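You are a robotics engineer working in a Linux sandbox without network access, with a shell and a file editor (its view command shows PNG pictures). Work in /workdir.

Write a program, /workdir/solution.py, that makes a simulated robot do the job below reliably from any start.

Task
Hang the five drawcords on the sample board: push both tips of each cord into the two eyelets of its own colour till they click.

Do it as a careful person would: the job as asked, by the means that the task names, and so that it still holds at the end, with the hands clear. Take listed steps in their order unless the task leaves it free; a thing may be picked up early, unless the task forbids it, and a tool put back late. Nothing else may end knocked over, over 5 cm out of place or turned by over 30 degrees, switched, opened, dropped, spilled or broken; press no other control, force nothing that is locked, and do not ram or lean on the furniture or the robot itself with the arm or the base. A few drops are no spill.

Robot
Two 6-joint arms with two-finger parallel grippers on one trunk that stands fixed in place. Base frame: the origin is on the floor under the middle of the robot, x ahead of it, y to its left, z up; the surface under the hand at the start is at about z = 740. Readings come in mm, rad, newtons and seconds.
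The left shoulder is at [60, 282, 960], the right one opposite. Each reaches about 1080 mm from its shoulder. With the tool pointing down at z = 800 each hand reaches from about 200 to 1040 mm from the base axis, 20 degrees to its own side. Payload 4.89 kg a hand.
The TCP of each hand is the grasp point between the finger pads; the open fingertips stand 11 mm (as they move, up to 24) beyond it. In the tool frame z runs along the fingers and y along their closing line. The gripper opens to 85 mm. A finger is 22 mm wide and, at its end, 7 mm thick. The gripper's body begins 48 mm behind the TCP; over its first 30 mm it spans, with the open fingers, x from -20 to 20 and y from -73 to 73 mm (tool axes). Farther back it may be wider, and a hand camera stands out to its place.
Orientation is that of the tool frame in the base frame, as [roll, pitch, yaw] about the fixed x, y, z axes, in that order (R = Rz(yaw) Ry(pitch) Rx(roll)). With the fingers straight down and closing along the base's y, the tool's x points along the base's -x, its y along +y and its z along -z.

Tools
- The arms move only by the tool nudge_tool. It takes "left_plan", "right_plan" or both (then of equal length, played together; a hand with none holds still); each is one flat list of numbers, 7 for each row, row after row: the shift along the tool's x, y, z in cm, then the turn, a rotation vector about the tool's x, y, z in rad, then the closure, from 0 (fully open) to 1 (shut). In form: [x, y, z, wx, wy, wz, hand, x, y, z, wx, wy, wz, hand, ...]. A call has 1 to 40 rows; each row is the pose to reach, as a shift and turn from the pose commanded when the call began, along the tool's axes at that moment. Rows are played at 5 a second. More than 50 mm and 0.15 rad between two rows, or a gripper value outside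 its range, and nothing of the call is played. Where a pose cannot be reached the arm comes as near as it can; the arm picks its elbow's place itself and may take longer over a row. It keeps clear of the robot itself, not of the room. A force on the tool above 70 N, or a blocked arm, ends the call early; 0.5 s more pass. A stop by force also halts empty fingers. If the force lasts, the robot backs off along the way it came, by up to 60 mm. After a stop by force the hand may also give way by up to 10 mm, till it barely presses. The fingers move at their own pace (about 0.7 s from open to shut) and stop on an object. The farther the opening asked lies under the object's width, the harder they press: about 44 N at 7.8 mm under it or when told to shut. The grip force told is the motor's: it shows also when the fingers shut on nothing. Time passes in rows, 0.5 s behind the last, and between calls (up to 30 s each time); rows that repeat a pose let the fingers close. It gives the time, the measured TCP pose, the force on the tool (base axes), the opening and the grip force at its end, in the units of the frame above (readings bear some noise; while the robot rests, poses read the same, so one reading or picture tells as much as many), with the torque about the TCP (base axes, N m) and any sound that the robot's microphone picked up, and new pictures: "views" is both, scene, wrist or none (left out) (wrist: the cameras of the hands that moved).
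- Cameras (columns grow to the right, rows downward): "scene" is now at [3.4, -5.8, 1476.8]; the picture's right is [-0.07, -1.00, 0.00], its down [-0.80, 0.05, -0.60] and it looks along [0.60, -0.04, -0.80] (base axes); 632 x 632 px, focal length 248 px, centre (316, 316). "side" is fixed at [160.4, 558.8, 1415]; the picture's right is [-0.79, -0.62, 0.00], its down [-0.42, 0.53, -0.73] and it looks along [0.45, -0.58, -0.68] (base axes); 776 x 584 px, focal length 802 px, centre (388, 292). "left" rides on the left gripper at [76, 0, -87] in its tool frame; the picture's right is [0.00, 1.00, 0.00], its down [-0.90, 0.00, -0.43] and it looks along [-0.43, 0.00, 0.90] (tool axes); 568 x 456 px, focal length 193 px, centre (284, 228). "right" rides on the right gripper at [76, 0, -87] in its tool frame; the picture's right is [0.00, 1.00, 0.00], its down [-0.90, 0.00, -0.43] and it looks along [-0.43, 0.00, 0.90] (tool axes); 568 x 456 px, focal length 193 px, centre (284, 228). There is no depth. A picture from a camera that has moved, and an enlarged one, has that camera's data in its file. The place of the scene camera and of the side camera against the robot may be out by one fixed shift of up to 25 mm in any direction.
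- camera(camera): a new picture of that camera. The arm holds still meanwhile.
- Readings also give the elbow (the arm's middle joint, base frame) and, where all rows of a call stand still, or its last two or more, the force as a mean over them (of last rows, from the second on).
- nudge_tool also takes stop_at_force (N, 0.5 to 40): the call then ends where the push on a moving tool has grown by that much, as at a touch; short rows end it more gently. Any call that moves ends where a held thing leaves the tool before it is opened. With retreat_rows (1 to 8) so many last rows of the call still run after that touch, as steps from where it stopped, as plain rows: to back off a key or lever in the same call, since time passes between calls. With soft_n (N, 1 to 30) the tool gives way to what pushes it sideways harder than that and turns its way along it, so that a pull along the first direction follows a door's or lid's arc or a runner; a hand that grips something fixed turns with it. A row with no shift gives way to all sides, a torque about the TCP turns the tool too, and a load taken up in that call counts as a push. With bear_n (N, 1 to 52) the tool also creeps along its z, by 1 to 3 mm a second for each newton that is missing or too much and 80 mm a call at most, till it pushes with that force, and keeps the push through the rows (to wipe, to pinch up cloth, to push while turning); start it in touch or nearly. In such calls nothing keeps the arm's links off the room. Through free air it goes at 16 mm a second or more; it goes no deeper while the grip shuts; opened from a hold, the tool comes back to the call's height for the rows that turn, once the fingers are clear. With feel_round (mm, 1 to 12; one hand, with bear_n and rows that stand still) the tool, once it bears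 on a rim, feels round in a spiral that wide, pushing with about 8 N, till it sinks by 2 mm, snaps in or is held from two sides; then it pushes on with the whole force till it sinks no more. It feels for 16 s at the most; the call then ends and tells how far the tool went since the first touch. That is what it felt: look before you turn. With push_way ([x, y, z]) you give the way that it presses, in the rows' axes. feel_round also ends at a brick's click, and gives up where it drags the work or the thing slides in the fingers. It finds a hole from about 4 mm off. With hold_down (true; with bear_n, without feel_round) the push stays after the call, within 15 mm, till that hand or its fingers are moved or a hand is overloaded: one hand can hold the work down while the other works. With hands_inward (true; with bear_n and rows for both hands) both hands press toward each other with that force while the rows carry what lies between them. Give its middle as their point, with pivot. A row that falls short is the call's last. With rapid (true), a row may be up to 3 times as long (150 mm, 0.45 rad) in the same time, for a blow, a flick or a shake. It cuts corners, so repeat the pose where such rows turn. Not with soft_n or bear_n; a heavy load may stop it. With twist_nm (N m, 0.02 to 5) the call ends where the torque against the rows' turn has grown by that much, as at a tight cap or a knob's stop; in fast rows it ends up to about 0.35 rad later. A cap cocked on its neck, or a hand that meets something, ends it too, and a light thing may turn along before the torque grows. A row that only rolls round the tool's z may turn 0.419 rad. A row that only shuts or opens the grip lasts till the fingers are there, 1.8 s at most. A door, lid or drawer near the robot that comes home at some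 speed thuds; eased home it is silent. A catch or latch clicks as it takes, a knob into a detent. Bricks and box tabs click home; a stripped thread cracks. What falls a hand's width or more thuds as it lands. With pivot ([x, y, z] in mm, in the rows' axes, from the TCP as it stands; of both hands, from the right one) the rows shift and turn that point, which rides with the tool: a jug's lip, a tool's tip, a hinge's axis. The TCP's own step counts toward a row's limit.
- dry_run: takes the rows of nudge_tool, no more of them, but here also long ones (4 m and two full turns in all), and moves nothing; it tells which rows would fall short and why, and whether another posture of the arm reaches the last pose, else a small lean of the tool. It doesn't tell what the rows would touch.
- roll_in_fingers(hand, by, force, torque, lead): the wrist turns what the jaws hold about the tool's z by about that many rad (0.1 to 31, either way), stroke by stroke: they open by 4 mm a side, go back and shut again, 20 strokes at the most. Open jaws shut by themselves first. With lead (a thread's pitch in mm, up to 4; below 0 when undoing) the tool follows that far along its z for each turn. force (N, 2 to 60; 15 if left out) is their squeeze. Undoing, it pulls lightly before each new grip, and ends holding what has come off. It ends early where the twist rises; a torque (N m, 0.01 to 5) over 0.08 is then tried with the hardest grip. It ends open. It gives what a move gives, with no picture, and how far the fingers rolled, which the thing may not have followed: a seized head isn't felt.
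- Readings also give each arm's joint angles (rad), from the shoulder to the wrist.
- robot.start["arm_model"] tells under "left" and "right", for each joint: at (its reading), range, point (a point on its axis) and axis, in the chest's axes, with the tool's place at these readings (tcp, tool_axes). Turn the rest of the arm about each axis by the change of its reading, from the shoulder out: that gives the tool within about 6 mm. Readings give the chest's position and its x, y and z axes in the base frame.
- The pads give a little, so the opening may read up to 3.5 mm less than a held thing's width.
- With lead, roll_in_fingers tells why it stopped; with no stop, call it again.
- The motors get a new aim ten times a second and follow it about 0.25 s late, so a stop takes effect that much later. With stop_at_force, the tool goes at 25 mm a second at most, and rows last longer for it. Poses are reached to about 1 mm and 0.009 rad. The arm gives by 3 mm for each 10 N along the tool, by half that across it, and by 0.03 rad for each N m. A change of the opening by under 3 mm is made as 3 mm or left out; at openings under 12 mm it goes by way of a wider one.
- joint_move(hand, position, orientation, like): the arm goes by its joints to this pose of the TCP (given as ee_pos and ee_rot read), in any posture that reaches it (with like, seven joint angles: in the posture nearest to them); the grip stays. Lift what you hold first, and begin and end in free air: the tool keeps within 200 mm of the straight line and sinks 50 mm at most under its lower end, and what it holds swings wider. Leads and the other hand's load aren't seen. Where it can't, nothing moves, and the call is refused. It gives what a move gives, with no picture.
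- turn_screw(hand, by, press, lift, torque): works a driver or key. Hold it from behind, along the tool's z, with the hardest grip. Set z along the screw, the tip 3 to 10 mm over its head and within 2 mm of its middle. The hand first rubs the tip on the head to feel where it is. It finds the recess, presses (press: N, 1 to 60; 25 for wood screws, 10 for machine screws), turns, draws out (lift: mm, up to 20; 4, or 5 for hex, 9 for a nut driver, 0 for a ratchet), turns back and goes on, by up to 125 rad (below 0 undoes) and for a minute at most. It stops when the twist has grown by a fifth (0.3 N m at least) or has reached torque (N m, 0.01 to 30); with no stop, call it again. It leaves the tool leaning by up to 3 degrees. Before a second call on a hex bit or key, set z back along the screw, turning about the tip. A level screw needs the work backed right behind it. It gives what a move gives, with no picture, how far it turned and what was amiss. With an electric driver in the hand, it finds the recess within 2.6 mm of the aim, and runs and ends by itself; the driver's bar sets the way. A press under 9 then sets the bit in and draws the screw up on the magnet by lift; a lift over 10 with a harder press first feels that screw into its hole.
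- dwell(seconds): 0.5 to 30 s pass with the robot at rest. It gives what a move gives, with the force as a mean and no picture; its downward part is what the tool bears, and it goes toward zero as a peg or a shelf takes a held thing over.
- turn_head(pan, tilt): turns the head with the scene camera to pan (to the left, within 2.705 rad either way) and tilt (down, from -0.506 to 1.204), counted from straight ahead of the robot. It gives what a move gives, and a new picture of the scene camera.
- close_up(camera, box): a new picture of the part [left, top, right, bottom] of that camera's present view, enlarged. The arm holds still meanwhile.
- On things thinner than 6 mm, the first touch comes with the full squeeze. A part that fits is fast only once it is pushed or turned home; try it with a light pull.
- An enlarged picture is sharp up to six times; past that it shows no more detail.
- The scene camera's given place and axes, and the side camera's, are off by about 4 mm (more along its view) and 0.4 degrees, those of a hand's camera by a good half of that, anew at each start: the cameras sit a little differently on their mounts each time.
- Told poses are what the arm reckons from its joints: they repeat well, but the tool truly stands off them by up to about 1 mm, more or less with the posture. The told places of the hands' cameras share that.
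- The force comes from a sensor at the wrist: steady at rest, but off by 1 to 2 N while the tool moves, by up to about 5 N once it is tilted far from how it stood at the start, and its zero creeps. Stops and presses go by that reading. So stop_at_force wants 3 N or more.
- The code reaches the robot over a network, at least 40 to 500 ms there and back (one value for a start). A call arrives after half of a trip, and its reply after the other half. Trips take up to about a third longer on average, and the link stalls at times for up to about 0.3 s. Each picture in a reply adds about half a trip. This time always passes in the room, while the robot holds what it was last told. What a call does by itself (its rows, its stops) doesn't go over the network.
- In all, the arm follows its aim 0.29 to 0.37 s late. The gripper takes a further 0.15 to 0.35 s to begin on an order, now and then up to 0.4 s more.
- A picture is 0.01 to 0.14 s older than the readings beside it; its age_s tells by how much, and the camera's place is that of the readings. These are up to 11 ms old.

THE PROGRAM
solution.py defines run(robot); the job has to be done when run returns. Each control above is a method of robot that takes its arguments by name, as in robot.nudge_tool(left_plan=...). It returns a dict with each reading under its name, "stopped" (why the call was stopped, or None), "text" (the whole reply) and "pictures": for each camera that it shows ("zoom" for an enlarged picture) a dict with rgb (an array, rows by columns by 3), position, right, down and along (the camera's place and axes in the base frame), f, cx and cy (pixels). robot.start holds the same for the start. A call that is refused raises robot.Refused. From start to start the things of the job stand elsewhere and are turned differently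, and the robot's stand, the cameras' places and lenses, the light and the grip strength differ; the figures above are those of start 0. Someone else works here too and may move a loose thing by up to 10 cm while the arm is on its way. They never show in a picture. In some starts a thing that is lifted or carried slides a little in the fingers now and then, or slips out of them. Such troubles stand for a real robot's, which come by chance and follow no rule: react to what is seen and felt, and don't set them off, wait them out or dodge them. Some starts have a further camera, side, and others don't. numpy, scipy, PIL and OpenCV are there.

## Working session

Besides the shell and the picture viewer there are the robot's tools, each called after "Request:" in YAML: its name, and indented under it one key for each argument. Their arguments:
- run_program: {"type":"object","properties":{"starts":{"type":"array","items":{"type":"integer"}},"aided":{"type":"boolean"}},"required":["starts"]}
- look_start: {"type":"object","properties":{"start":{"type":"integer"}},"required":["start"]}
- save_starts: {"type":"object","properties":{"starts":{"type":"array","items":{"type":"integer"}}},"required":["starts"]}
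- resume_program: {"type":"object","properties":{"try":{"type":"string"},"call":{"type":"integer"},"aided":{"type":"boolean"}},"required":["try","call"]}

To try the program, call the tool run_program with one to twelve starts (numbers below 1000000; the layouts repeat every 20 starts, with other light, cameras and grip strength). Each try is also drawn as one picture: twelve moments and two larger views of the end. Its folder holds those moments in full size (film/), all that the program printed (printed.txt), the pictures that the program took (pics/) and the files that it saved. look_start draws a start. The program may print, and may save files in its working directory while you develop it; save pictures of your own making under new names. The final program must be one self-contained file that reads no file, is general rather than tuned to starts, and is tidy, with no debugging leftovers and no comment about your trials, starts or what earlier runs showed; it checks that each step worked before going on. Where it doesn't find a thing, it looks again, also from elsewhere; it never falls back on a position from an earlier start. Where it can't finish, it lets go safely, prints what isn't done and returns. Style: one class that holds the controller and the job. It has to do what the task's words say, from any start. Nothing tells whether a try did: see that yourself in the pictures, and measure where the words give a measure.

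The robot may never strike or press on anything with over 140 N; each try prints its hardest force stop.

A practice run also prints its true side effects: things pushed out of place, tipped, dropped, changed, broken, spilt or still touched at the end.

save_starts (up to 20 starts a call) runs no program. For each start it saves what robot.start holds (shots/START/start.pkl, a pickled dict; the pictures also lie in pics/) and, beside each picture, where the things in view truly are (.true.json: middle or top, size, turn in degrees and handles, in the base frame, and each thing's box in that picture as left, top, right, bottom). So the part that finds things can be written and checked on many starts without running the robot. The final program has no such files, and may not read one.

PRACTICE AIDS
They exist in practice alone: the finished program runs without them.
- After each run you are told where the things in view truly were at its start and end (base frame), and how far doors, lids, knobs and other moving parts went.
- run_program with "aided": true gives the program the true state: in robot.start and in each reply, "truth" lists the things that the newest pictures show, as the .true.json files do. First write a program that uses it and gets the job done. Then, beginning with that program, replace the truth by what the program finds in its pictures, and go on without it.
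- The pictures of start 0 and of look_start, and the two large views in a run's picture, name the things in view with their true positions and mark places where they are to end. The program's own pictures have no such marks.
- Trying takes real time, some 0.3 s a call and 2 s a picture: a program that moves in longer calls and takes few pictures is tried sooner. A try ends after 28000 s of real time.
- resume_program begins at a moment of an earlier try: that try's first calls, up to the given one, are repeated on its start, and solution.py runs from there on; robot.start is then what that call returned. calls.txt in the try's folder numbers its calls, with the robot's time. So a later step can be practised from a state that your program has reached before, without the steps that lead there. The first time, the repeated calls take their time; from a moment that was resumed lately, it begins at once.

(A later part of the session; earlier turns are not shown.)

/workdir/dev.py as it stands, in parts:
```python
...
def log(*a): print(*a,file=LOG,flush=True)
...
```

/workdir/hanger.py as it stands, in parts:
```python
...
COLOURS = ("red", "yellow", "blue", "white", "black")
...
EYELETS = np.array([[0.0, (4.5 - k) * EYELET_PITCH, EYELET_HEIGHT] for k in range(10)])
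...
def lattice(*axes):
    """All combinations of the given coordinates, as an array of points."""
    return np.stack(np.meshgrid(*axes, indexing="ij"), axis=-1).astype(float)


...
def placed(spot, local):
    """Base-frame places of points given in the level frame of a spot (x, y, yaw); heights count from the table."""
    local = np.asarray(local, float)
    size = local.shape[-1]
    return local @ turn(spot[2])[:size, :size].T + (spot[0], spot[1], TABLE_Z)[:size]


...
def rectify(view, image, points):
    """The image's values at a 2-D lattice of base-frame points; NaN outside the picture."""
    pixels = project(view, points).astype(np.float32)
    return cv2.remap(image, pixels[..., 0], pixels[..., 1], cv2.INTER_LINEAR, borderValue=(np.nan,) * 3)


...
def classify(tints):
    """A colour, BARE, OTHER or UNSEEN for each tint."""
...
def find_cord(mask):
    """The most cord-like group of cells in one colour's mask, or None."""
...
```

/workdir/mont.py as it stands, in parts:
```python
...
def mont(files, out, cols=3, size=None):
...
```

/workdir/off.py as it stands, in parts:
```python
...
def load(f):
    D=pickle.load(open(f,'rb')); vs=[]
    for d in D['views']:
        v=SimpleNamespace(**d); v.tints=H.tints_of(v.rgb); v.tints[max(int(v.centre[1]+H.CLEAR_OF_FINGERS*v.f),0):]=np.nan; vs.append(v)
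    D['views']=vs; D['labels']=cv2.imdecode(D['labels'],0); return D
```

```bash
cd /workdir && cat dev.py build.sh brief.sh show.sh off.py ed.py mont.py exp.py; cat t5.py; ls runs | tail -20; ls runs/017_start31 | head -100
```

```text
# ---- development hooks
import sys, time, pickle, traceback
np.set_printoptions(precision=2, suppress=True, linewidth=200)
PAL=np.array([[0,0,255],[0,220,255],[255,80,0],[255,255,255],[0,0,0],[60,90,130],[0,200,0],[128,0,128]],'u1')
LOG=None
def log(*a): print(*a,file=LOG,flush=True)
def draw(s,marks=()):
    im=PAL[s.labels].copy(); im[s.heights>LOW]=(im[s.heights>LOW]*0.5+(0,100,0)).astype('u1')
    for c,m in s.cords.items():
        im[grown(m,3)&~grown(m,2)]=(PAL[c]*0.5+60).astype('u1')
    for sp,col in marks:
        a=(sp[:2]-MAP_ORIGIN)[::-1]; b=(placed(sp,(35.0,0))-MAP_ORIGIN)[::-1]
        cv2.circle(im,tuple(a.astype(int)),9,col,1); cv2.line(im,tuple(a.astype(int)),tuple(b.astype(int)),col,2)
    return np.ascontiguousarray(im[::-1,::-1][60:,130:-130])
class Dev(CordHanger):
    n=0; calls=0; ns=0; limit=1e9
    def play(s,rows,**o):
        super().play(rows,**o); r=s.readings; s.calls+=1
        extra=[l for l in r['text'].split('\n') if not l.startswith(('left','right','clock','chest','head'))]
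        for h in rows:
            log('   ',s.calls,r['clock'],h[0],len(rows[h]),s.pose(h),'err',(s.pose(h)-rows[h][-1])[:3],'F',r[h+'_contact_force'],'w',r[h+'_gripper_width'],o or '',(r['stopped'] or '')[14:70],[e[:70] for e in extra if e and not e.startswith('stopped')] or '')
    def look(s,hand,points,**k):
        s.calls+=1; v=super().look(hand,points,**k); s.views.append({k:x for k,x in vars(v).items() if k!='tints'}); return v
    views=[]
    def survey(s):
        s.ns+=1
        if s.ns>s.limit: raise SystemError('limit')
        s.views=[]; t=time.process_time(); super().survey()
        log('SURVEY',s.ns,'call',s.calls,'t',s.readings['clock'],'cpu %.1f'%(time.process_time()-t),'filled',sorted(s.filled),'clicked',len(s.clicked),'edge',s.edge,{COLOURS[c]:int(m.sum()) for c,m in s.cords.items()})
        s.marks=[(t,(255,0,255)) for c,m in s.cords.items() for t in find_tips(m)]
        cv2.imwrite('map%02d.png'%s.ns,draw(s,s.marks))
        pickle.dump(dict(views=s.views,board=s.board,order=s.order,filled=s.filled,clicked=s.clicked,labels=cv2.imencode('.png',s.labels)[1],target=s.target),open('survey%02d.pkl'%s.ns,'wb'))
    def pick(s,hand,colour,spot,by_tip):
        log('  PICK',hand,COLOURS[colour],spot,'tip' if by_tip else 'pinch','target',COLOURS[s.target])
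        s.marks.append((spot,(0,255,0))); cv2.imwrite('map%02d.png'%s.ns,draw(s,s.marks))
        try: super().pick(hand,colour,spot,by_tip)
        except RuntimeError:
            cv2.imwrite('miss%02d.png'%s.ns,draw(s,s.marks)); raise
    def lay(s,hand,end,trail,*a):
        log('  LAY',end,round(trail,2)); super().lay(hand,end,trail,*a)
    def plug(s,hand,eyelet):
        t=s.readings['clock']
        try: super().plug(hand,eyelet)
        finally: log('  PLUG',hand,eyelet,eyelet in s.clicked,'t %.1f'%(s.readings['clock']-t),'seat',s.pose(hand)-s.at_eyelet(hand,eyelet,0.0))
    def snap(s,hand,pt,tag,r=120):
        s.n+=1; s.calls+=1; v=CordHanger.look(s,hand,pt+lattice([-r,r],[-r,r],[-30,40])); cv2.imwrite('r%02d_%s.png'%(s.n,tag),v.rgb[:,:,::-1])
    def draw_straight(s,hand,eyelet):
        log('  DRAW',hand,eyelet); super().draw_straight(hand,eyelet)
    def finish_cord(s,colour):
        k=min(s.filled&set(s.eyelets_of(colour)))
        for t in find_tips(s.cords[colour]) if colour in s.cords else []:
            log('  FREE',COLOURS[colour],k,(t[:2]-placed(s.board,EYELETS[k])[:2]).round(),round(np.degrees(t[2])))
        return super().finish_cord(colour)
    def unplug(s,hand,eyelet):
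        log('  UNPLUG',hand,eyelet); super().unplug(hand,eyelet)
    def free_hands(s):
        log('  SETBACK',sys.exc_info()[1]); super().free_hands()
    def locate_board(s):
        ok=super().locate_board(); log('BOARD',s.board,s.order,s.mount); return ok
def run(robot):
    global LOG
    LOG=open('log.txt','w'); d=Dev(robot); d.limit=LIMIT
    try: d.run()
    except SystemError: print('limit')
    except Exception: traceback.print_exc(file=LOG); LOG.flush(); raise
    print('surveys',d.ns,'clock',d.readings['clock'])
#!/bin/sh
# usage: build.sh [survey limit] [extra file]
cd /workdir; (cat hanger.py dev.py; echo "LIMIT=${1:-40}"; [ -n "$2" ] && cat $2) > solution.py; python3 -m py_compile solution.py
#!/bin/sh
# usage: brief.sh run_dir [first map] : one line per step
cd /workdir; python3 - "$@" <<'P'
import sys,re,glob
from mont import mont
d=sys.argv[1]; first=int(sys.argv[2]) if len(sys.argv)>2 else 1; last=int(sys.argv[3]) if len(sys.argv)>3 else 999
out={}; n=0
for l in open(d+'/log.txt'):
    w=l.split()
    if not w or w[0].isdigit() or w[0] in('LAY','BOARD'): continue
    if w[0]=='SURVEY': n=int(w[1]); out[n]='%d c%s'%(n,w[3]); continue
    l=re.sub(r'\s+',' ',l.strip()); l=re.sub(r' target \w+','',l); l=re.sub(r' seat.*','',l); l=re.sub(r'(\d)\.\d* ',r'\1 ',l)
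    out[n]=out.get(n,'')+' | '+l[:60]
for k,v in out.items():
    if first<=k<=last: print(v)
mont(sorted(glob.glob(d+'/map*.png'))[first-1:last][:21],'view/a.png',7,(274,290))
P
#!/bin/sh
# usage: show.sh run_dir [cols]
cd /workdir; grep -E -v '^    [0-9]' $1/log.txt | grep -v '^  LAY' | sed -E "s/ cpu [0-9.]+//; s/filled \[[^]]*\] //; s/ \{.*//" | cut -c1-150
python3 mont.py view/a.png ${2:-7}x274x290 $1/map*.png
import pickle,glob,importlib,numpy as np,cv2
from types import SimpleNamespace
import hanger as H
from mont import mont
np.set_printoptions(precision=2,suppress=True,linewidth=200)
PAL=np.array([[0,0,255],[0,220,255],[255,80,0],[255,255,255],[0,0,0],[60,90,130],[0,200,0],[128,0,128]],'u1')
def load(f):
    D=pickle.load(open(f,'rb')); vs=[]
    for d in D['views']:
        v=SimpleNamespace(**d); v.tints=H.tints_of(v.rgb); v.tints[max(int(v.centre[1]+H.CLEAR_OF_FINGERS*v.f),0):]=np.nan; vs.append(v)
    D['views']=vs; D['labels']=cv2.imdecode(D['labels'],0); return D
class Ed:
    def __init__(s,f='hanger.py'): s.f=f; s.s=open(f).read()
    def rep(s,a,b):
        assert s.s.count(a)==1,(s.s.count(a),a)
        s.s=s.s.replace(a,b)
    def between(s,a,b,new):
        assert s.s.count(a)==1,(s.s.count(a),a)
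        i=s.s.index(a); j=s.s.index(b,i); s.s=s.s[:i]+new+s.s[j:]
    def save(s): open(s.f,'w').write(s.s)
import sys, cv2, numpy as np
def mont(files, out, cols=3, size=None):
    ims=[cv2.imread(f) if isinstance(f,str) else f for f in files]
    h=size[1] if size else max(i.shape[0] for i in ims); w=size[0] if size else max(i.shape[1] for i in ims)
    res=[]
    for f,i in zip(files,ims):
        k=min(h/i.shape[0], w/i.shape[1])
        if k<1 or size: i=cv2.resize(i,(int(i.shape[1]*k),int(i.shape[0]*k)),interpolation=cv2.INTER_AREA if k<1 else cv2.INTER_CUBIC)
        c=np.zeros((h,w,3),'u1'); c[:i.shape[0],:i.shape[1]]=i
        if isinstance(f,str): cv2.putText(c,f.split('/')[-1][:-4],(4,16),0,0.5,(0,255,255),1)
        res.append(c)
    while len(res)%cols: res.append(res[0]*0)
    cv2.imwrite(out,np.vstack([np.hstack(res[r:r+cols]) for r in range(0,len(res),cols)]))
if __name__=='__main__':
    a=sys.argv[1:]
    size=None
    if 'x' in a[1]: cols,w,h=map(int,a[1].split('x')); size=(w,h)
    else: cols=int(a[1])
    mont(a[2:],a[0],cols,size)
def run(robot):
    global LOG
    LOG=open('log.txt','w'); s=Dev(robot)
    s.move({hand: s.rest(hand) for hand in SIDES})
    for hand in SIDES: s.calibrate(hand)
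    s.locate_board(); s.survey()
    c=s.target=max(s.cords,key=lambda c:np.argwhere(s.cords[c])[:,0].mean())
    n=0
    def shot(tag,h,pt):
        nonlocal n; n+=1
        v=s.look(h,pt+lattice([-110,110],[-110,110],[-30,40])); cv2.imwrite('r%02d_%s.png'%(n,tag),v.rgb[:,:,::-1])
    def attempt(f):
        for k in range(4):
            try: return f()
            except RuntimeError as e: s.free_hands()
            finally: s.survey()
    for other in s.in_the_way(c): attempt(lambda: s.lay_aside(other))
    attempt(lambda: s.lay_aside(c))
    def first():
        g=s.tip_grasps(c); log(g)
        if not g: s.lay_aside(c); raise RuntimeError('again')
        s.hang_first(g[0][0],c,g[0][1])
    attempt(first)
    e=placed(s.board,EYELETS[s.eyelets_of(c)[0]]+(-50,-20,-10))
    for h,pose in (('right',[e[0]-80,e[1]-150,900,np.pi/3,-0.5,0]),('right',[e[0]-150,e[1],900,0,-0.5,0]),('right',[e[0]+40,e[1],950,0,0.2,0])):
        s.move({'left':s.rest('left'),h:[np.array(pose)]}); shot('a',h,e)
from off import *
for f in sorted(glob.glob('runs/016*/survey*.pkl'))[::3]+sorted(glob.glob('runs/014_start1?/survey*.pkl'))[::4]+sorted(glob.glob('runs/015*/survey*.pkl')):
    D=pickle.load(open(f,'rb'))
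    s=H.CordHanger.__new__(H.CordHanger)
    s.board,s.order,s.filled,s.clicked,s.labels,s.edge,s.misses=D['board'],D['order'],D['filled'],D['clicked'],cv2.imdecode(D['labels'],0),-502,[]
    s.read_map()
    c=[c for c,m in s.cords.items() if not s.filled&set(s.eyelets_of(c)) and H.is_curled(m)]
    if c: print(f,c)
013_start0
014_start1
014_start11
014_start15
015_start11
015_start15
016_start10
016_start12
016_start2
016_start3
016_start4
016_start5
016_start6
016_start7
016_start8
016_start9
017_start11
017_start15
017_start31
017_start35
calls.txt
film
film.png
log.txt
map01.png
map02.png
map03.png
map04.png
map05.png
map06.png
map07.png
map08.png
map09.png
map10.png
map11.png
map12.png
map13.png
map14.png
map15.png
map16.png
map17.png
map18.png
map19.png
map20.png
map21.png
map22.png
map23.png
map24.png
map25.png
map26.png
map27.png
map28.png
map29.png
map30.png
miss14.png
miss27.png
miss28.png
pics
printed.txt
solution.py
survey01.pkl
survey02.pkl
survey03.pkl
survey04.pkl
survey05.pkl
survey06.pkl
survey07.pkl
survey08.pkl
survey09.pkl
survey10.pkl
survey11.pkl
survey12.pkl
survey13.pkl
survey14.pkl
survey15.pkl
survey16.pkl
survey17.pkl
survey18.pkl
survey19.pkl
survey20.pkl
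survey21.pkl
survey22.pkl
survey23.pkl
survey24.pkl
survey25.pkl
survey26.pkl
survey27.pkl
survey28.pkl
survey29.pkl
survey30.pkl
```

```bash
cd /workdir && ./brief.sh runs/017_start31 0 30 | cut -c1-260
```

```text
1 c17 | PICK left yellow [508 164 -1.4] pinch
2 c37 | PICK left red [565 113 1.22] pinch
3 c57 | FREE white 7 [-43 -0.] -35 | FREE white 7 [-20 34.] -36 | UNPLUG right 7 | SETBACK the cord slipped out of the fingers
4 c72 | PICK left red [441 35 -0 ] tip | PLUG left 0 True t 4.2
5 c93 | FREE red 0 [-154 -158.] -107 | UNPLUG left 0
6 c110 | FREE white 7 [-43 -1.] -36 | FREE white 7 [-19 34.] -34 | UNPLUG right 7 | SETBACK the cord slipped out of the fingers
7 c125 | PICK left red [555 174 -0.02] tip | PLUG left 0 True t 4.2
8 c146 | FREE red 0 [-153 -159.] -103 | PICK left red [591 28 -1.79] tip | PLUG left 1 True t 4.4
9 c166 | PICK right white [592 3 0.52] pinch
10 c186 | PICK left yellow [404 243 0.82] tip | PLUG left 2 True t 4.4
11 c207 | FREE yellow 2 [-175 -135.] -91 | PICK left yellow [566 -27 -1.59] tip | PLUG left 3 True t 4.5
12 c227 | PICK right black [ 458 -147 1.22] pinch
13 c247 | PICK right blue [834 -31 0.84] tip | PLUG right 4 True t 4.6 | DRAW right 4
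14 c270 | PICK right blue [678 -65 2.97] pinch | SETBACK the fingers did not come down on the table
15 c285 | PICK right blue [677 -62 2.97] pinch
16 c302 | PICK right blue [510 -81 -1.26] tip | PLUG right 4 True t 4.6 | DRAW right 4
17 c325 | PICK right blue [677 -64 -0.17] pinch
18 c342 | PICK right blue [518 -91 -1.35] tip | PLUG right 4 True t 4.6 | DRAW right 4
19 c364 | FREE blue 4 [-100 53.] 50 | UNPLUG right 4
20 c378 | PICK left black [326 15 -1.05] pinch
21 c395 | PICK right blue [555 9 0.18] tip | PLUG right 4 True t 6.9 | DRAW right 4
22 c422 | UNPLUG right 4
23 c436 | PICK right blue [555 15 0.19] tip | PLUG right 4 False t 60.8 | SETBACK a hand fell short of where it was sent
24 c470 | FREE white 7 [-264 -92.] 0 | FREE white 7 [-319 -223.] -44 | UNPLUG right 7 | SETBACK the cord slipped out of the fingers
25 c482 | PICK right blue [478 -89 -0.] pinch
26 c499 | PICK right blue [ 534 -209 -1.35] tip | PLUG right 4 False t 61.8 | SETBACK a hand fell short of where it was sent
27 c533 | PICK right blue [507 -6 1.42] tip | SETBACK the blue cord can't be taken where it was seen
28 c543 | PICK right blue [507 -5 1.39] tip | SETBACK the blue cord can't be taken where it was seen
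29 c553 | PICK right blue [579 3 0 ] tip | PLUG right 4 False t 61.6 | SETBACK a hand fell short of where it was sent
30 c587 | PICK right blue [ 525 -113 -0.35] pinch
```

```bash
cd /workdir && grep -E "SURVEY|BOARD" runs/017_start31/log.txt | head -8 | cut -c1-220; python3 - <<'P'
from off import *
ims=[]
for n in (3,5,6,8):
    D=load('runs/017_start31/survey%02d.pkl'%n)
    print(n,D['filled'],D['order'],len(D['views']))
    for v in D['views'][2:4]:
        ims.append(v.rgb[:,:,::-1].copy())
mont(ims[:4],'view/b.png',2,(800,560))
P
```

```text
BOARD [739.84  -8.24  -0.  ] [0, 1, 2, 3, 4] {'left': array([1.34, 1.3 , 1.74]), 'right': array([ 1.94, -0.62,  2.38])}
SURVEY 1 call 17 t 20.9 cpu 1.2 filled [] clicked 0 edge -480.0 {'red': 2459, 'yellow': 2051, 'blue': 2417, 'white': 2612, 'black': 1907}
SURVEY 2 call 37 t 61.6 cpu 1.3 filled [] clicked 0 edge -480.0 {'red': 2448, 'yellow': 2123, 'blue': 2407, 'white': 2592, 'black': 1894}
SURVEY 3 call 57 t 103.4 cpu 1.3 filled [7] clicked 0 edge -480.0 {'red': 2374, 'yellow': 2097, 'blue': 2439, 'white': 2603, 'black': 1874}
SURVEY 4 call 72 t 127.2 cpu 1.2 filled [] clicked 0 edge -480.0 {'red': 2358, 'yellow': 2083, 'blue': 2405, 'white': 2606, 'black': 1901}
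SURVEY 5 call 93 t 168.0 cpu 1.2 filled [0] clicked 1 edge -480.0 {'red': 2088, 'yellow': 2100, 'blue': 2392, 'white': 2606, 'black': 1887}
SURVEY 6 call 110 t 200.1 cpu 1.2 filled [7] clicked 0 edge -480.0 {'red': 2377, 'yellow': 2030, 'blue': 2433, 'white': 2599, 'black': 1882}
SURVEY 7 call 125 t 223.9 cpu 1.1 filled [] clicked 0 edge -480.0 {'red': 2405, 'yellow': 2023, 'blue': 2392, 'white': 2612, 'black': 1892}
3 {7} [0, 1, 2, 3, 4] 6
5 {0} [0, 1, 2, 3, 4] 6
6 {7} [0, 1, 2, 3, 4] 6
8 {0, 7} [0, 1, 2, 3, 4] 6
```

View /workdir/view/b.png

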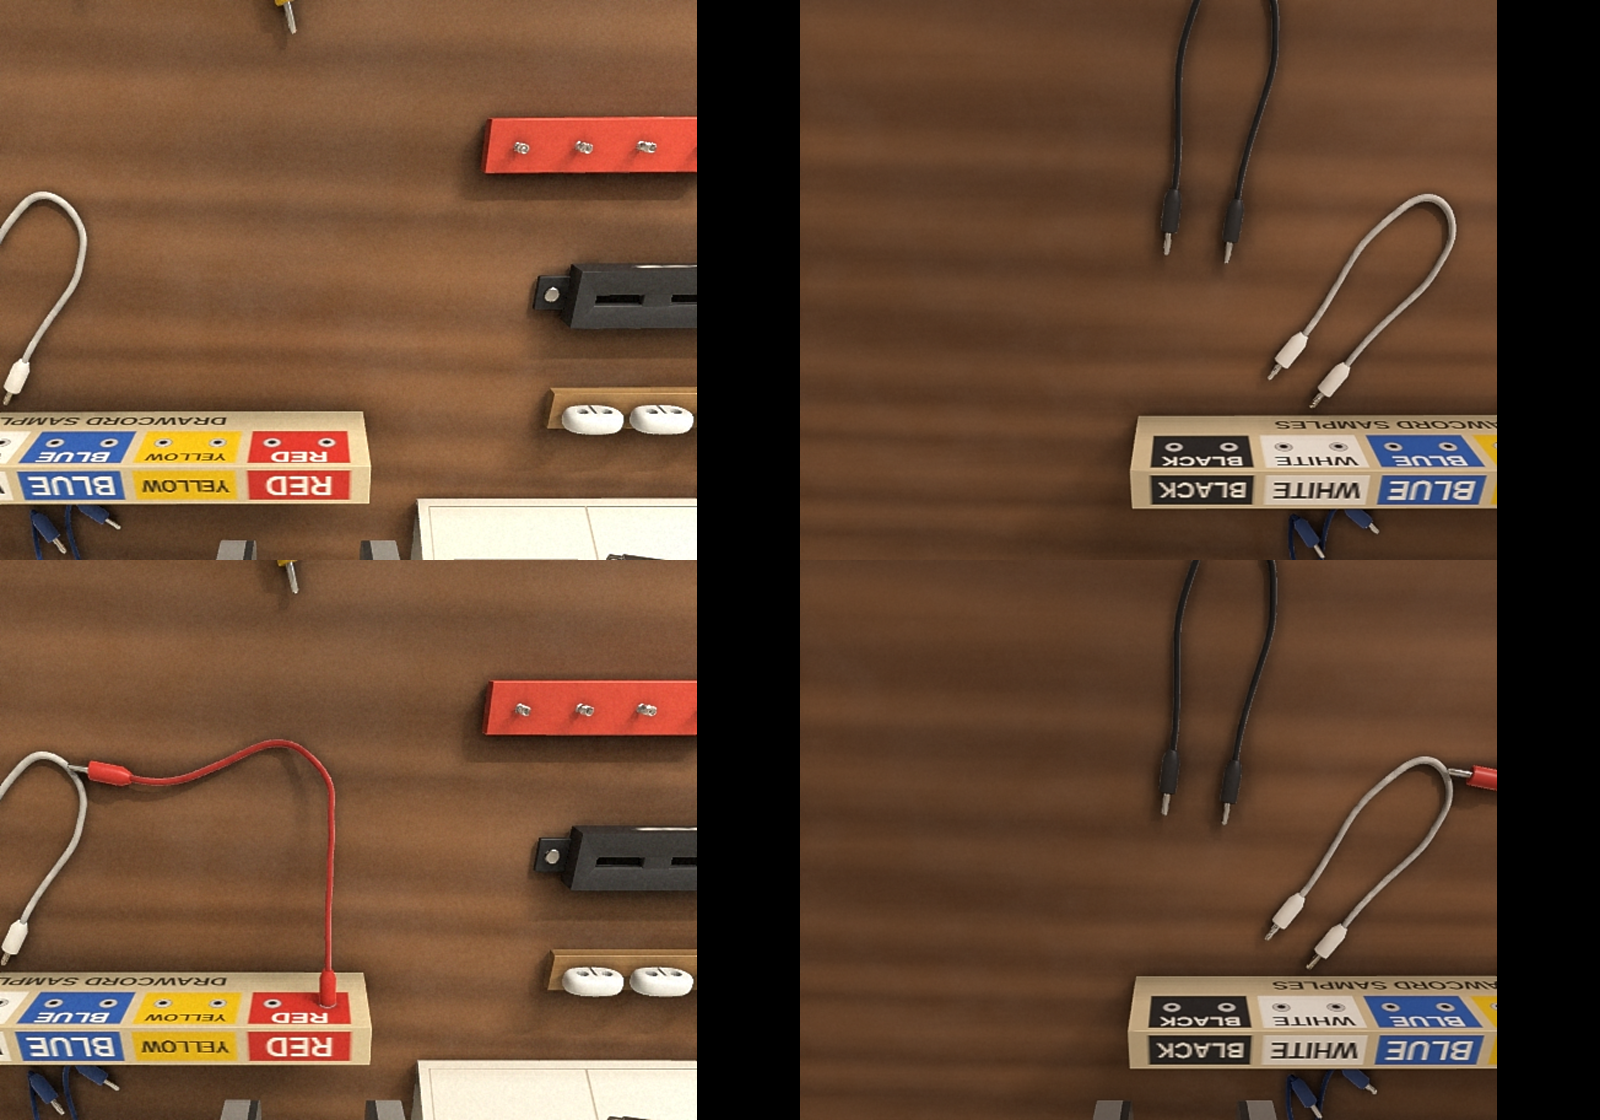

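```bash
cd /workdir && cat > t6.py <<'P'
from off import *
from multiprocessing import Pool
def hole_match(view,board,eyelet,window):
    radius = np.linalg.norm(H.lattice(*[np.arange(-7.0, 7.1, 0.5)] * 2), axis=-1)
    ring = ((radius > 3.0) & (radius < 5.5)).astype(np.float32)
    hole = (radius < 2.0).astype(np.float32)
    offsets = H.lattice([0.0], *[np.arange(-window - 7, window + 7.1, 0.5)] * 2)[0]
    points = H.placed(board, eyelet + offsets)
    seen = np.nan_to_num(H.rectify(view, np.log(view.rgb.astype(np.float32)+4), points).min(axis=-1))
    mean = cv2.filter2D(seen, -1, ring / ring.sum())
    spread = np.sqrt(np.abs(cv2.filter2D(seen ** 2, -1, ring / ring.sum()) - mean ** 2))
    m=(mean - spread - cv2.filter2D(seen, -1, hole / hole.sum()))[14:-14, 14:-14]
    return m.max(), np.unravel_index(m.argmax(),m.shape)
def one(f):
    D=load(f); out=[]
    for k in range(10):
        v=D['views'][2 if H.EYELETS[k,1]>0 else 3]
        barrel = H.lattice(np.arange(-20.0, -9.0), np.arange(-3.0, 4.0), [0.0])[:, :, 0]
        labels = H.classify(H.rectify(v, v.tints, H.placed(D['board'], H.EYELETS[k] + barrel)))
        m,at=hole_match(v,D['board'],H.EYELETS[k],4.0)
        out.append((f,k,k in D['clicked'],(labels==D['order'][k//2]).mean(),m,D['order'][k//2],at))
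    return out
if __name__=='__main__':
    fs=sorted(glob.glob('runs/01[67]*/survey*.pkl'))
    R=sum(Pool(4).map(one,fs),[])
    pickle.dump(R,open('view/R.pkl','wb'))
    for c in range(5):
        for cl in (False,True):
            a=np.array([(r[3],r[4]) for r in R if r[5]==c and r[2]==cl])
            print(H.COLOURS[c],cl,len(a),'share',np.percentile(a[:,0],[0,1,50,99,100]),'hole',np.percentile(a[:,1],[0,1,50,99,100]))
P
nproc; time python3 t6.py
```

```text
2
red False 106 share [0.   0.   0.   0.32 0.36] hole [-0.08 -0.07  0.66  2.21  2.24]
red True 458 share [0.96 0.99 1.   1.   1.  ] hole [-0.13 -0.1  -0.03  0.23  0.26]
yellow False 198 share [0.   0.   0.   0.27 0.32] hole [-0.24 -0.13  0.64  1.94  1.95]
yellow True 366 share [1. 1. 1. 1. 1.] hole [-0.33 -0.29 -0.01  0.37  0.59]
blue False 329 share [0.   0.   0.   0.18 0.27] hole [-0.    0.01  1.25  2.19  2.29]
blue True 235 share [0.88 0.88 1.   1.   1.  ] hole [-0.08 -0.05  0.01  0.15  0.21]
white False 483 share [0.   0.   0.13 0.51 0.56] hole [-0.11 -0.08  1.39  2.27  2.33]
white True 81 share [1. 1. 1. 1. 1.] hole [-0.07 -0.04  0.07  0.15  0.15]
black False 495 share [0.   0.   0.   0.27 0.32] hole [-0.04  0.03  1.51  2.33  2.4 ]
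black True 69 share [1. 1. 1. 1. 1.] hole [-0.03 -0.03  0.03  0.14  0.15]
real	0m29.245s
user	0m52.701s
sys	0m4.432s
```

```bash
cd /workdir && python3 - <<'P'
from off import *
R=pickle.load(open('view/R.pkl','rb'))
low=[r for r in R if not r[2] and r[4]<0.4]
print(len(low), len([r for r in R if not r[2]]))
import collections
print(collections.Counter((r[0].split('/')[1],r[1]) for r in low).most_common(40))
hi=[r for r in R if not r[2] and r[3]>0.4]
print([(r[0][5:],r[1],round(r[3],2),round(r[4],2)) for r in hi][:20])
P
```

```text
198 1611
[(('016_start2', 9), 14), (('016_start5', 4), 14), (('016_start2', 8), 13), (('016_start5', 3), 13), (('016_start5', 2), 12), (('016_start2', 7), 11), (('016_start2', 6), 10), (('016_start5', 0), 10), (('016_start5', 1), 10), (('016_start2', 5), 9), (('016_start2', 4), 8), (('016_start2', 3), 7), (('016_start4', 3), 7), (('016_start2', 2), 6), (('016_start4', 2), 6), (('016_start9', 2), 5), (('016_start9', 9), 5), (('017_start11', 2), 5), (('016_start2', 1), 4), (('016_start4', 1), 4), (('016_start9', 1), 4), (('017_start11', 1), 4), (('016_start2', 0), 3), (('016_start4', 0), 3), (('016_start9', 0), 3), (('017_start11', 0), 3), (('017_start11', 3), 2), (('016_start4', 4), 1), (('016_start9', 8), 1), (('016_start9', 3), 1)]
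[('016_start6/survey03.pkl', 7, np.float64(0.56), np.float32(2.26)), ('016_start6/survey04.pkl', 7, np.float64(0.48), np.float32(2.05)), ('017_start31/survey01.pkl', 7, np.float64(0.48), np.float32(1.56)), ('017_start31/survey03.pkl', 7, np.float64(0.52), np.float32(2.25)), ('017_start31/survey05.pkl', 7, np.float64(0.49), np.float32(1.71)), ('017_start31/survey06.pkl', 7, np.float64(0.51), np.float32(1.92)), ('017_start31/survey07.pkl', 7, np.float64(0.4), np.float32(1.88)), ('017_start31/survey08.pkl', 7, np.float64(0.53), np.float32(2.29)), ('017_start31/survey09.pkl', 7, np.float64(0.4), np.float32(1.59)), ('017_start31/survey11.pkl', 7, np.float64(0.43), np.float32(1.59)), ('017_start31/survey18.pkl', 7, np.float64(0.4), np.float32(2.13)), ('017_start31/survey19.pkl', 7, np.float64(0.53), np.float32(1.92)), ('017_start31/survey22.pkl', 7, np.float64(0.4), np.float32(1.66)), ('017_start31/survey24.pkl', 7, np.float64(0.51), np.float32(2.01)), ('017_start31/survey26.pkl', 7, np.float64(0.4), np.float32(1.57)), ('017_start31/survey27.pkl', 7, np.float64(0.43), np.float32(1.75)), ('017_start31/survey29.pkl', 7, np.float64(0.4), np.float32(1.6))]
```

```bash
cd /workdir && python3 - <<'P'
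from off import *
ims=[]
for n in (13,14,15,16,17,18,19,20,21,22,23,24):
    D=load('runs/017_start31/survey%02d.pkl'%n)
    m=(D['labels']==H.BLUE); m=H.find_cord(m)
    c=np.argwhere(m).mean(0)+H.MAP_ORIGIN
    best=None
    for v in D['views']:
        pts=H.lattice(c[0]+np.arange(130,-130,-0.7),c[1]+np.arange(130,-130,-0.7),[746.])[:,:,0]
        im=H.rectify(v,v.rgb.astype('f4'),pts)
        sc=(H.classify(H.rectify(v,v.tints,pts))==H.BLUE).sum()+0.01*np.isfinite(im[...,0]).sum()
        if best is None or sc>best[0]: best=(sc,im)
    im=np.nan_to_num(best[1]).astype('u1')[:,:,::-1].copy(); cv2.putText(im,str(n),(5,20),0,0.7,(0,255,255),2); ims.append(im)
mont(ims,'view/b.png',4)
P
grep -A12 "DRAW" runs/017_start31/log.txt | head -30 | cut -c1-260
```

```text
  DRAW right 4
    258 496.1 r 1 [726.9  11.3 811.4  -0.    0.    0. ] err [ 0.2 -1.2  1.1] F [-0.2, 0.7, -0.3] w 21.5   
    259 498.6 r 7 [697.8   12.3  800.2   -0.     0.    -0.01] err [-0.13  0.34 -0.4 ] F [0.9, 0.7, -0.4] w 21.5   ['heard: pop']
    260 500.5 r 1 [697.9  12.3 800.2  -0.    0.   -0. ] err [0.1 0.  0. ] F [0.7, 0.4, -0.4] w 6.7   
    261 504.4 r 10 [640.    -2.5  765.     0.56   0.     0.  ] err [0.14 0.26 0.4 ] F [0.3, 0.1, -0.2] w 6.7 {'stop_at_force': 5.0}  
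    262 515.5 r 36 [ 429.1  -137.1   763.8     0.56    0.      0.  ] err [-0.12 -0.35 -0.8 ] F [-1.0, 0.3, 2.4] w 6.7 {'stop_at_force': 5.0}  
    263 517.2 r 1 [ 429.1  -137.2   763.8     0.56    0.      0.  ] err [ 0.  -0.1  0. ] F [0.6, 0.3, -0.4] w 20.7   
    264 519.0 r 4 [ 428.2  -137.5   880.7     0.56   -0.01   -0.  ] err [-0.9 -0.3  0.7] F [-0.1, 0.1, -0.6] w 20.7   
    265 521.7 l 8 [ 600.4   162.1  1119.4    -0.      0.25    0.  ] err [-0.25 -0.33 -0.6 ] F [-0.1, -0.2, -0.7] w 21.1   
    265 521.7 r 8 [ 599.4  -176.3  1119.2    -0.      0.25   -0.01] err [ 0.38  1.27 -0.8 ] F [0.0, 0.0, -0.8] w 20.7   
    268 524.9 l 3 [ 600.3   163.   1120.4    -0.     -0.09   -0.01] err [-0.35  0.57  0.4 ] F [0.9, 0.4, 0.4] w 21.1   
    268 524.9 r 3 [ 599.5  -177.5  1120.1    -0.01   -0.1     0.  ] err [0.48 0.07 0.1 ] F [-0.2, -0.2, -0.4] w 20.7   
SURVEY 14 call 270 t 524.9 cpu 1.0 filled [0, 1, 2, 3] clicked 4 edge -480.0 {'blue': 2267, 'white': 2301, 'black': 2007}
--
  DRAW right 4
    313 630.4 r 1 [726.4  11.  810.4  -0.    0.    0. ] err [ 0.  -1.4  0. ] F [-0.6, 0.6, -0.3] w 21.1   
    314 632.9 r 7 [698.1   12.7  801.4   -0.01   0.    -0.  ] err [0.17 0.74 0.8 ] F [0.2, 0.3, -0.4] w 21.1   ['heard: pop']
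    315 634.5 r 1 [698.2   12.8  801.3   -0.01   0.    -0.  ] err [ 0.1  0.1 -0.1] F [0.3, 0.5, -0.5] w 6.7   
    316 638.5 r 11 [639.7   -2.8  764.9    0.57  -0.     0.  ] err [-0.16 -0.04  0.3 ] F [0.4, -0.2, -0.4] w 6.7 {'stop_at_force': 5.0}  
    317 649.6 r 36 [ 429.5  -137.1   764.8     0.57   -0.      0.  ] err [ 0.28 -0.35  0.2 ] F [0.4, 0.7, -0.7] w 6.7 {'stop_at_force': 5.0}  
    318 651.3 r 1 [ 429.5  -137.1   764.7     0.57   -0.      0.  ] err [ 0.   0.  -0.1] F [0.8, 0.6, -0.7] w 20.7   
    319 653.2 r 4 [ 429.3  -136.7   880.1     0.57    0.01   -0.  ] err [-0.2  0.4  0.1] F [0.7, -0.5, -0.4] w 20.7   
    320 655.9 l 8 [ 600.3   162.4  1119.6    -0.01    0.25   -0.  ] err [-0.35 -0.03 -0.4 ] F [0.8, 0.0, -0.2] w 21.1   
    320 655.9 r 8 [ 599.   -178.4  1119.3    -0.01    0.25   -0.  ] err [-0.02 -0.83 -0.7 ] F [-0.2, -0.2, -0.9] w 20.7   
    323 659.0 l 3 [ 600.3   162.8  1120.     -0.     -0.09    0.  ] err [-0.35  0.37  0.  ] F [0.3, 0.2, 0.6] w 21.1   
    323 659.0 r 3 [ 599.7 -177.2 1119.8   -0.    -0.1    0. ] err [ 0.68  0.37 -0.2 ] F [-0.2, -1.2, -0.5] w 20.7   
SURVEY 17 call 325 t 659.0 cpu 1.0 filled [0, 1, 2, 3] clicked 4 edge -480.0 {'blue': 2300, 'white': 2309, 'black': 2032}
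--
  DRAW right 4
    353 730.0 r 1 [725.5   11.6  810.9   -0.01  -0.    -0.  ] err [ 0.  -1.   0.8] F [0.0, -0.1, -0.6] w 21.1   
```

View /workdir/view/b.png

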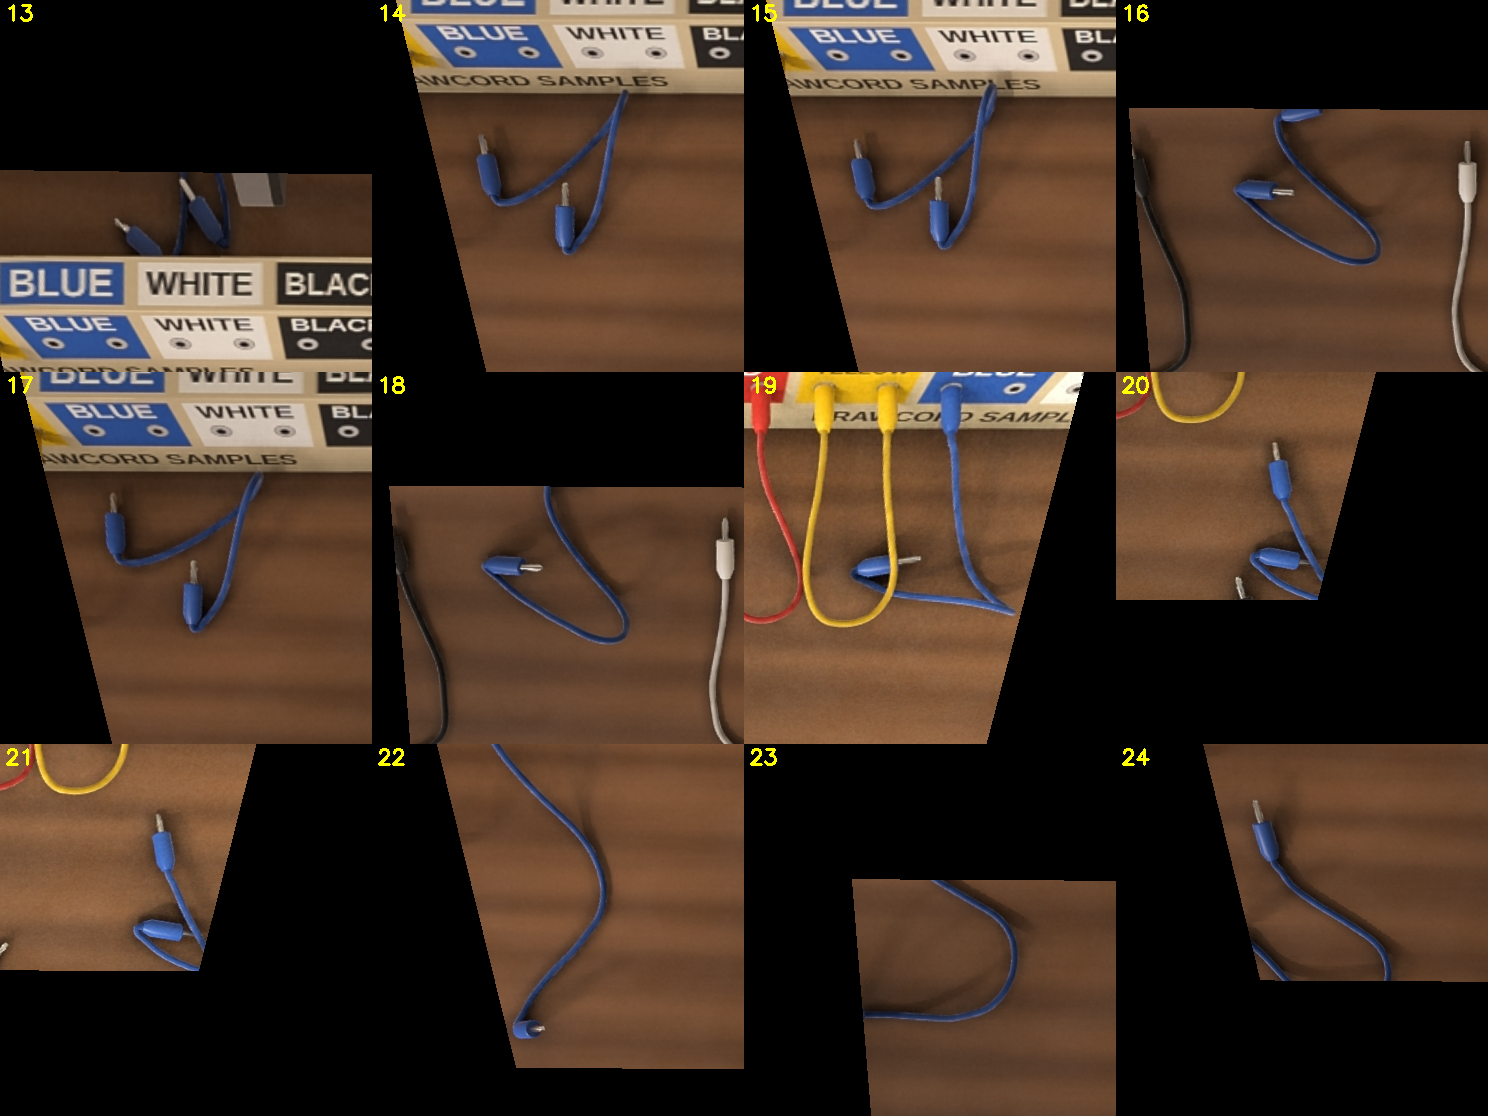

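```bash
cd /workdir && awk '/^SURVEY 21/,/^SURVEY 24/' runs/017_start31/log.txt | cut -c1-250 | sed -E 's/ +/ /g' | grep -v " 11[12][0-9]\.[0-9]* " | head -90; cat runs/017_start31/printed.txt | tail
```

```text
SURVEY 21 call 395 t 817.5 cpu 0.9 filled [0, 1, 2, 3] clicked 4 edge -480.0 {'blue': 2077, 'white': 2296, 'black': 1988}
 PICK right blue [555.59 9.96 0.18] tip target blue
 396 822.6 r 9 [555.6 10.3 879.4 0.18 -0. 0. ] err [ 0.01 0.34 -0.6 ] F [0.2, -0.4, 0.2] w 21.1 
 398 825.6 r 4 [557.2 9. 784.2 0.07 0.01 0. ] err [ 0.36 -0.19 0.2 ] F [-0.2, -0.3, 0.0] w 21.1 
 399 828.4 r 9 [557. 9. 763.6 0.06 -0. 0. ] err [ 0.16 -0.19 5.6 ] F [0.5, -0.8, 0.7] w 21.1 {'stop_at_force': 4.0} 9 (right hand): the force on the tool changed by as muc 
 400 829.6 r 1 [557.1 8.8 764.7 0.06 -0. 0. ] err [ 0.26 -0.39 0.1 ] F [-0.4, -0.7, -0.1] w 21.1 
 401 831.5 r 1 [557.3 8.9 764.8 0.06 0. -0.01] err [0.2 0.1 0.1] F [-0.2, -0.5, 0.0] w 11.5 
 LAY [697.93 11.96 810.6 -0. 0. 0. ] 3.34
 402 837.2 r 23 [ 422.9 -43.1 1010.3 -0. -0. 0. ] err [-0.35 -0.75 -0.3 ] F [-0.4, -0.4, -0.4] w 11.5 
 403 841.1 r 14 [696.8 12.1 809.8 -0. 0. 0. ] err [-1.13 0.14 -0.8 ] F [-0.5, -0.4, -0.5] w 11.5 
 404 842.6 r 2 [704.9 12.2 810.8 -0. 0. 0. ] err [-0.03 0.27 0.2 ] F [-0.1, -0.2, -0.7] w 11.5 
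 405 845.2 r 13 [718.2 12.5 810.9 -0. 0. 0. ] err [-23.73 0.75 0.3 ] F [2.3, 3.3, -2.0] w 11.5 {'stop_at_force': 22.0} 9 (right hand): the force on the tool changed by as muc 
 406 848.0 r 8 [727.3 12.5 808.3 -0. 0. -0.01] err [-14.63 0.75 -2.3 ] F [-5.0, 1.7, -1.0] w 11.5 {'stop_at_force': 40.0} 8 (right hand): the force on the tool changed by as muc ['heard: snap']
 PLUG right 4 True t 6.9 seat [ 1.37 0.67 -2.3 0. 0. -0.01]
 DRAW right 4
 407 850.1 r 1 [727.4 12.5 808.3 -0. 0. -0.01] err [0.1 0. 0. ] F [-0.6, -0.4, 0.0] w 21.1 
 408 852.6 r 7 [698.4 10.9 802.6 -0.01 -0. -0.01] err [ 0.47 -1.06 2. ] F [0.4, 0.2, -0.6] w 21.1 
 409 854.5 r 1 [698.3 11. 802.6 -0.01 0. -0.01] err [-0.1 0.1 0. ] F [-0.2, 0.2, -0.7] w 7.0 
 410 858.4 r 11 [640.2 -2.5 764.4 0.56 -0. 0. ] err [ 0.34 0.26 -0.2 ] F [1.3, 0.0, 0.4] w 6.7 {'stop_at_force': 5.0} 
 411 867.0 r 36 [489.2 -97.9 764.6 0.56 -0. 0. ] err [59.98 38.85 0. ] F [1.3, 0.0, -0.2] w 7.0 {'stop_at_force': 5.0} 28 (right hand): the force on the tool changed by as mu 
 412 868.7 r 1 [489.7 -98.2 764.4 0.56 -0. 0. ] err [ 0.5 -0.3 -0.2] F [0.5, 0.2, -0.1] w 20.7 
 413 870.6 r 4 [490.6 -97.8 880.3 0.56 -0. -0. ] err [0.9 0.4 0.3] F [2.6, 1.2, -2.4] w 21.1 
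SURVEY 22 call 422 t 879.8 cpu 1.1 filled [0, 1, 2, 3, 4] clicked 5 edge -480.0 {'blue': 1479, 'white': 2286, 'black': 1962}
 UNPLUG right 4
 423 884.7 r 10 [725.4 11.7 845.5 -0.01 -0. -0. ] err [ 0.47 -0.13 -0.5 ] F [0.0, -0.6, 0.1] w 20.7 
 424 888.2 r 12 [724.6 11.7 810.9 -0.01 -0. -0. ] err [-0.33 -0.13 -0.1 ] F [0.1, -0.3, 0.1] w 20.7 {'stop_at_force': 5.0} 
 425 890.1 r 1 [724.7 12.3 811.1 -0. -0. 0. ] err [0.1 0.6 0.2] F [0.6, 2.5, -0.1] w 11.5 
 426 892.5 r 7 [700.1 11.7 811.1 -0. 0. 0. ] err [ 0.17 -0.25 0.1 ] F [0.6, -0.3, -0.1] w 11.5 ['heard: pop']
 427 896.4 r 14 [555.3 12.6 790.5 -0. 0.01 -0. ] err [0.37 0.2 0.5 ] F [0.1, -0.5, 0.2] w 11.5 
 428 899.3 r 9 [555.1 12.4 765.2 -0. -0. -0. ] err [0.17 0. 0.2 ] F [0.4, -0.1, 1.0] w 11.5 {'stop_at_force': 4.0} 
 429 901.0 r 1 [555.1 12.4 765.1 -0. -0. -0. ] err [ 0. 0. -0.1] F [0.1, -0.2, 0.0] w 21.5 
 430 902.9 r 4 [554.8 12.4 880.3 -0. -0. 0. ] err [-0.3 0. 0.3] F [-0.3, 0.0, -0.4] w 21.5 
SURVEY 23 call 436 t 908.8 cpu 0.8 filled [0, 1, 2, 3] clicked 4 edge -480.0 {'blue': 2053, 'white': 2296, 'black': 1991}
 PICK right blue [555.11 15.58 0.19] tip target blue
 437 914.0 r 10 [556.3 15.5 879.9 0.19 -0. -0. ] err [ 1.19 -0.08 -0.1 ] F [0.3, -0.6, 0.4] w 21.5 
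 439 916.9 r 4 [556.6 14. 783.6 0.26 0. 0.01] err [-0.26 0.09 -0.4 ] F [0.3, -0.3, 0.1] w 21.5 
 440 919.7 r 9 [556.8 14.2 763.7 0.26 0. 0. ] err [-0.06 0.29 5.7 ] F [0.5, 0.2, 0.5] w 21.5 {'stop_at_force': 4.0} 9 (right hand): the force on the tool changed by as muc 
 441 921.0 r 1 [556.6 14.3 764.6 0.26 0. -0.01] err [-0.26 0.39 -0.1 ] F [0.0, -0.3, -0.3] w 21.5 
 442 922.6 r 1 [556.7 13.3 764.8 0.26 0. -0.01] err [ 0.1 -1. 0.2] F [-0.2, -0.4, -0.7] w 11.5 
 LAY [697.93 11.96 810.7 -0. 0. 0. ] 3.34
 443 928.3 r 23 [ 423.8 -41.8 1010.3 -0. 0. 0. ] err [ 0.55 0.55 -0.4 ] F [-0.7, -0.1, 0.2] w 11.5 
 444 932.2 r 14 [697.9 12. 810.8 -0. 0. 0. ] err [-0.03 0.04 0.1 ] F [-0.4, -0.9, -0.2] w 11.5 
 445 933.5 r 1 [704.5 11.9 810.7 -0. 0. 0. ] err [-0.43 -0.03 0. ] F [-0.9, 0.2, -0.3] w 11.5 
 446 935.8 r 13 [712.8 12.2 810.7 -0.01 0.01 -0. ] err [-29.13 0.45 0. ] F [0.2, -0.4, -0.5] w 11.5 {'stop_at_force': 22.0} 7 (right hand): the force on the tool changed by as muc 
 447 937.1 r 1 [704. 12.1 810.4 -0.01 -0. -0. ] err [-1.03 -0.14 -0.3 ] F [-0.1, -0.4, -1.0] w 11.5 
 448 955.6 r 3 [712.9 11.2 811.7 -0. 0.01 0. ] err [ 8.9 -0.9 1.3] F [-8.7, 1.5, -0.7] w 11.5 {'bear_n': 8.0, 'feel_round': 4.0, 'push_way': [-1.0, 0.0, 0.0]} ['the right tool went since the first touch: [0.1, -0.5, 0.8]']
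 449 956.9 r 1 [707.9 9.8 812. -0.01 -0. 0. ] err [ 2.98 -1.51 0.48] F [0.4, -0.7, -0.6] w 11.5 
 450 959.0 r 12 [713.4 10.6 812.4 -0.01 0. 0. ] err [-28.52 -0.53 0.88] F [-0.5, -0.5, -0.7] w 11.5 {'stop_at_force': 22.0} 6 (right hand): the force on the tool changed by as muc 
 451 960.5 r 2 [704.8 10.4 812.3 -0.01 -0.01 0. ] err [-0.16 -0.24 -0.1 ] F [0.9, -0.6, -0.1] w 11.5 
 452 979.0 r 3 [714.7 3.7 812.2 -0.01 -0.01 -0. ] err [ 9.9 -6.7 -0.1] F [-10.6, -0.6, 2.6] w 11.5 {'bear_n': 8.0, 'feel_round': 9.0, 'push_way': [-1.0, 0.0, 0.0]} ['the right tool went since the first touch: [0.0, -6.3, -0.3]']
 453 980.5 r 2 [707.3 3.8 811.5 -0.01 0. -0. ] err [ 2.4 0.09 -0.88] F [0.4, 0.2, -0.7] w 11.5 
 454 982.8 r 12 [715.7 3.3 812.2 -0.01 0. -0. ] err [-26.2 -0.23 -0.18] F [-0.5, -0.7, -1.1] w 11.5 {'stop_at_force': 22.0} 7 (right hand): the force on the tool changed by as muc 
 455 984.3 r 2 [704.4 3.2 811.7 -0.01 0. -0. ] err [-0.53 -0.15 -0.5 ] F [0.3, 0.1, -1.3] w 11.5 
 456 985.7 r 2 [702.2 3.9 808.2 -0.01 -0.16 -0. ] err [0.17 0.18 0.86] F [0.1, -0.4, -0.1] w 11.5 
 457 988.7 r 13 [717.4 4.2 806.1 -0.01 -0.16 0. ] err [-21.63 0.65 -1.24] F [-0.4, -0.5, -0.5] w 11.5 {'stop_at_force': 22.0} 10 (right hand): the force on the tool changed by as mu 
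 458 991.4 r 8 [726. 4. 802.7 -0. -0.13 0. ] err [-13.03 0.45 -4.64] F [-36.3, -4.7, -3.4] w 11.5 {'stop_at_force': 40.0} 
 459 993.0 r 3 [716.1 3.4 807. -0.01 -0.16 0. ] err [13.58 -0.71 4.3 ] F [0.2, -0.4, -0.3] w 11.5 
 PLUG right 4 False t 60.8 seat [-9.83 -8.43 -3.7 -0. -0.16 0. ]
 SETBACK a hand fell short of where it was sent
 461 998.5 r 15 [554.3 3.7 790. -0. 0. -0.01] err [-0.59 -0.57 0.3 ] F [-0.2, -0.3, 0.5] w 11.5 
 462 1001.5 r 9 [555.2 4.1 769. -0. 0. -0.01] err [ 0.31 -0.17 4.3 ] F [0.3, -0.4, 2.0] w 11.5 {'stop_at_force': 4.0} 9 (right hand): the force on the tool changed by as muc 
 463 1003.1 r 1 [555. 3.8 768. -0. 0. -0.01] err [-0.2 -0.3 -1. ] F [0.1, 0.0, -0.3] w 21.1 
 464 1005.0 r 4 [554.1 3. 880.9 -0. -0.01 0. ] err [-0.9 -0.8 0.9] F [0.7, -0.5, -0.5] w 21.1 
SURVEY 24 call 470 t 1011.1 cpu 0.9 filled [0, 1, 2, 3, 7] clicked 4 edge -480.0 {'blue': 2162, 'white': 2282, 'black': 1954}
Setback: the cord slipped out of the fingers
Setback: the fingers did not come down on the table
Setback: a hand fell short of where it was sent
Setback: the cord slipped out of the fingers
Setback: a hand fell short of where it was sent
Setback: the blue cord can't be taken where it was seen
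Setback: the blue cord can't be taken where it was seen
Setback: a hand fell short of where it was sent
limit
surveys 31 clock 1344.5
```

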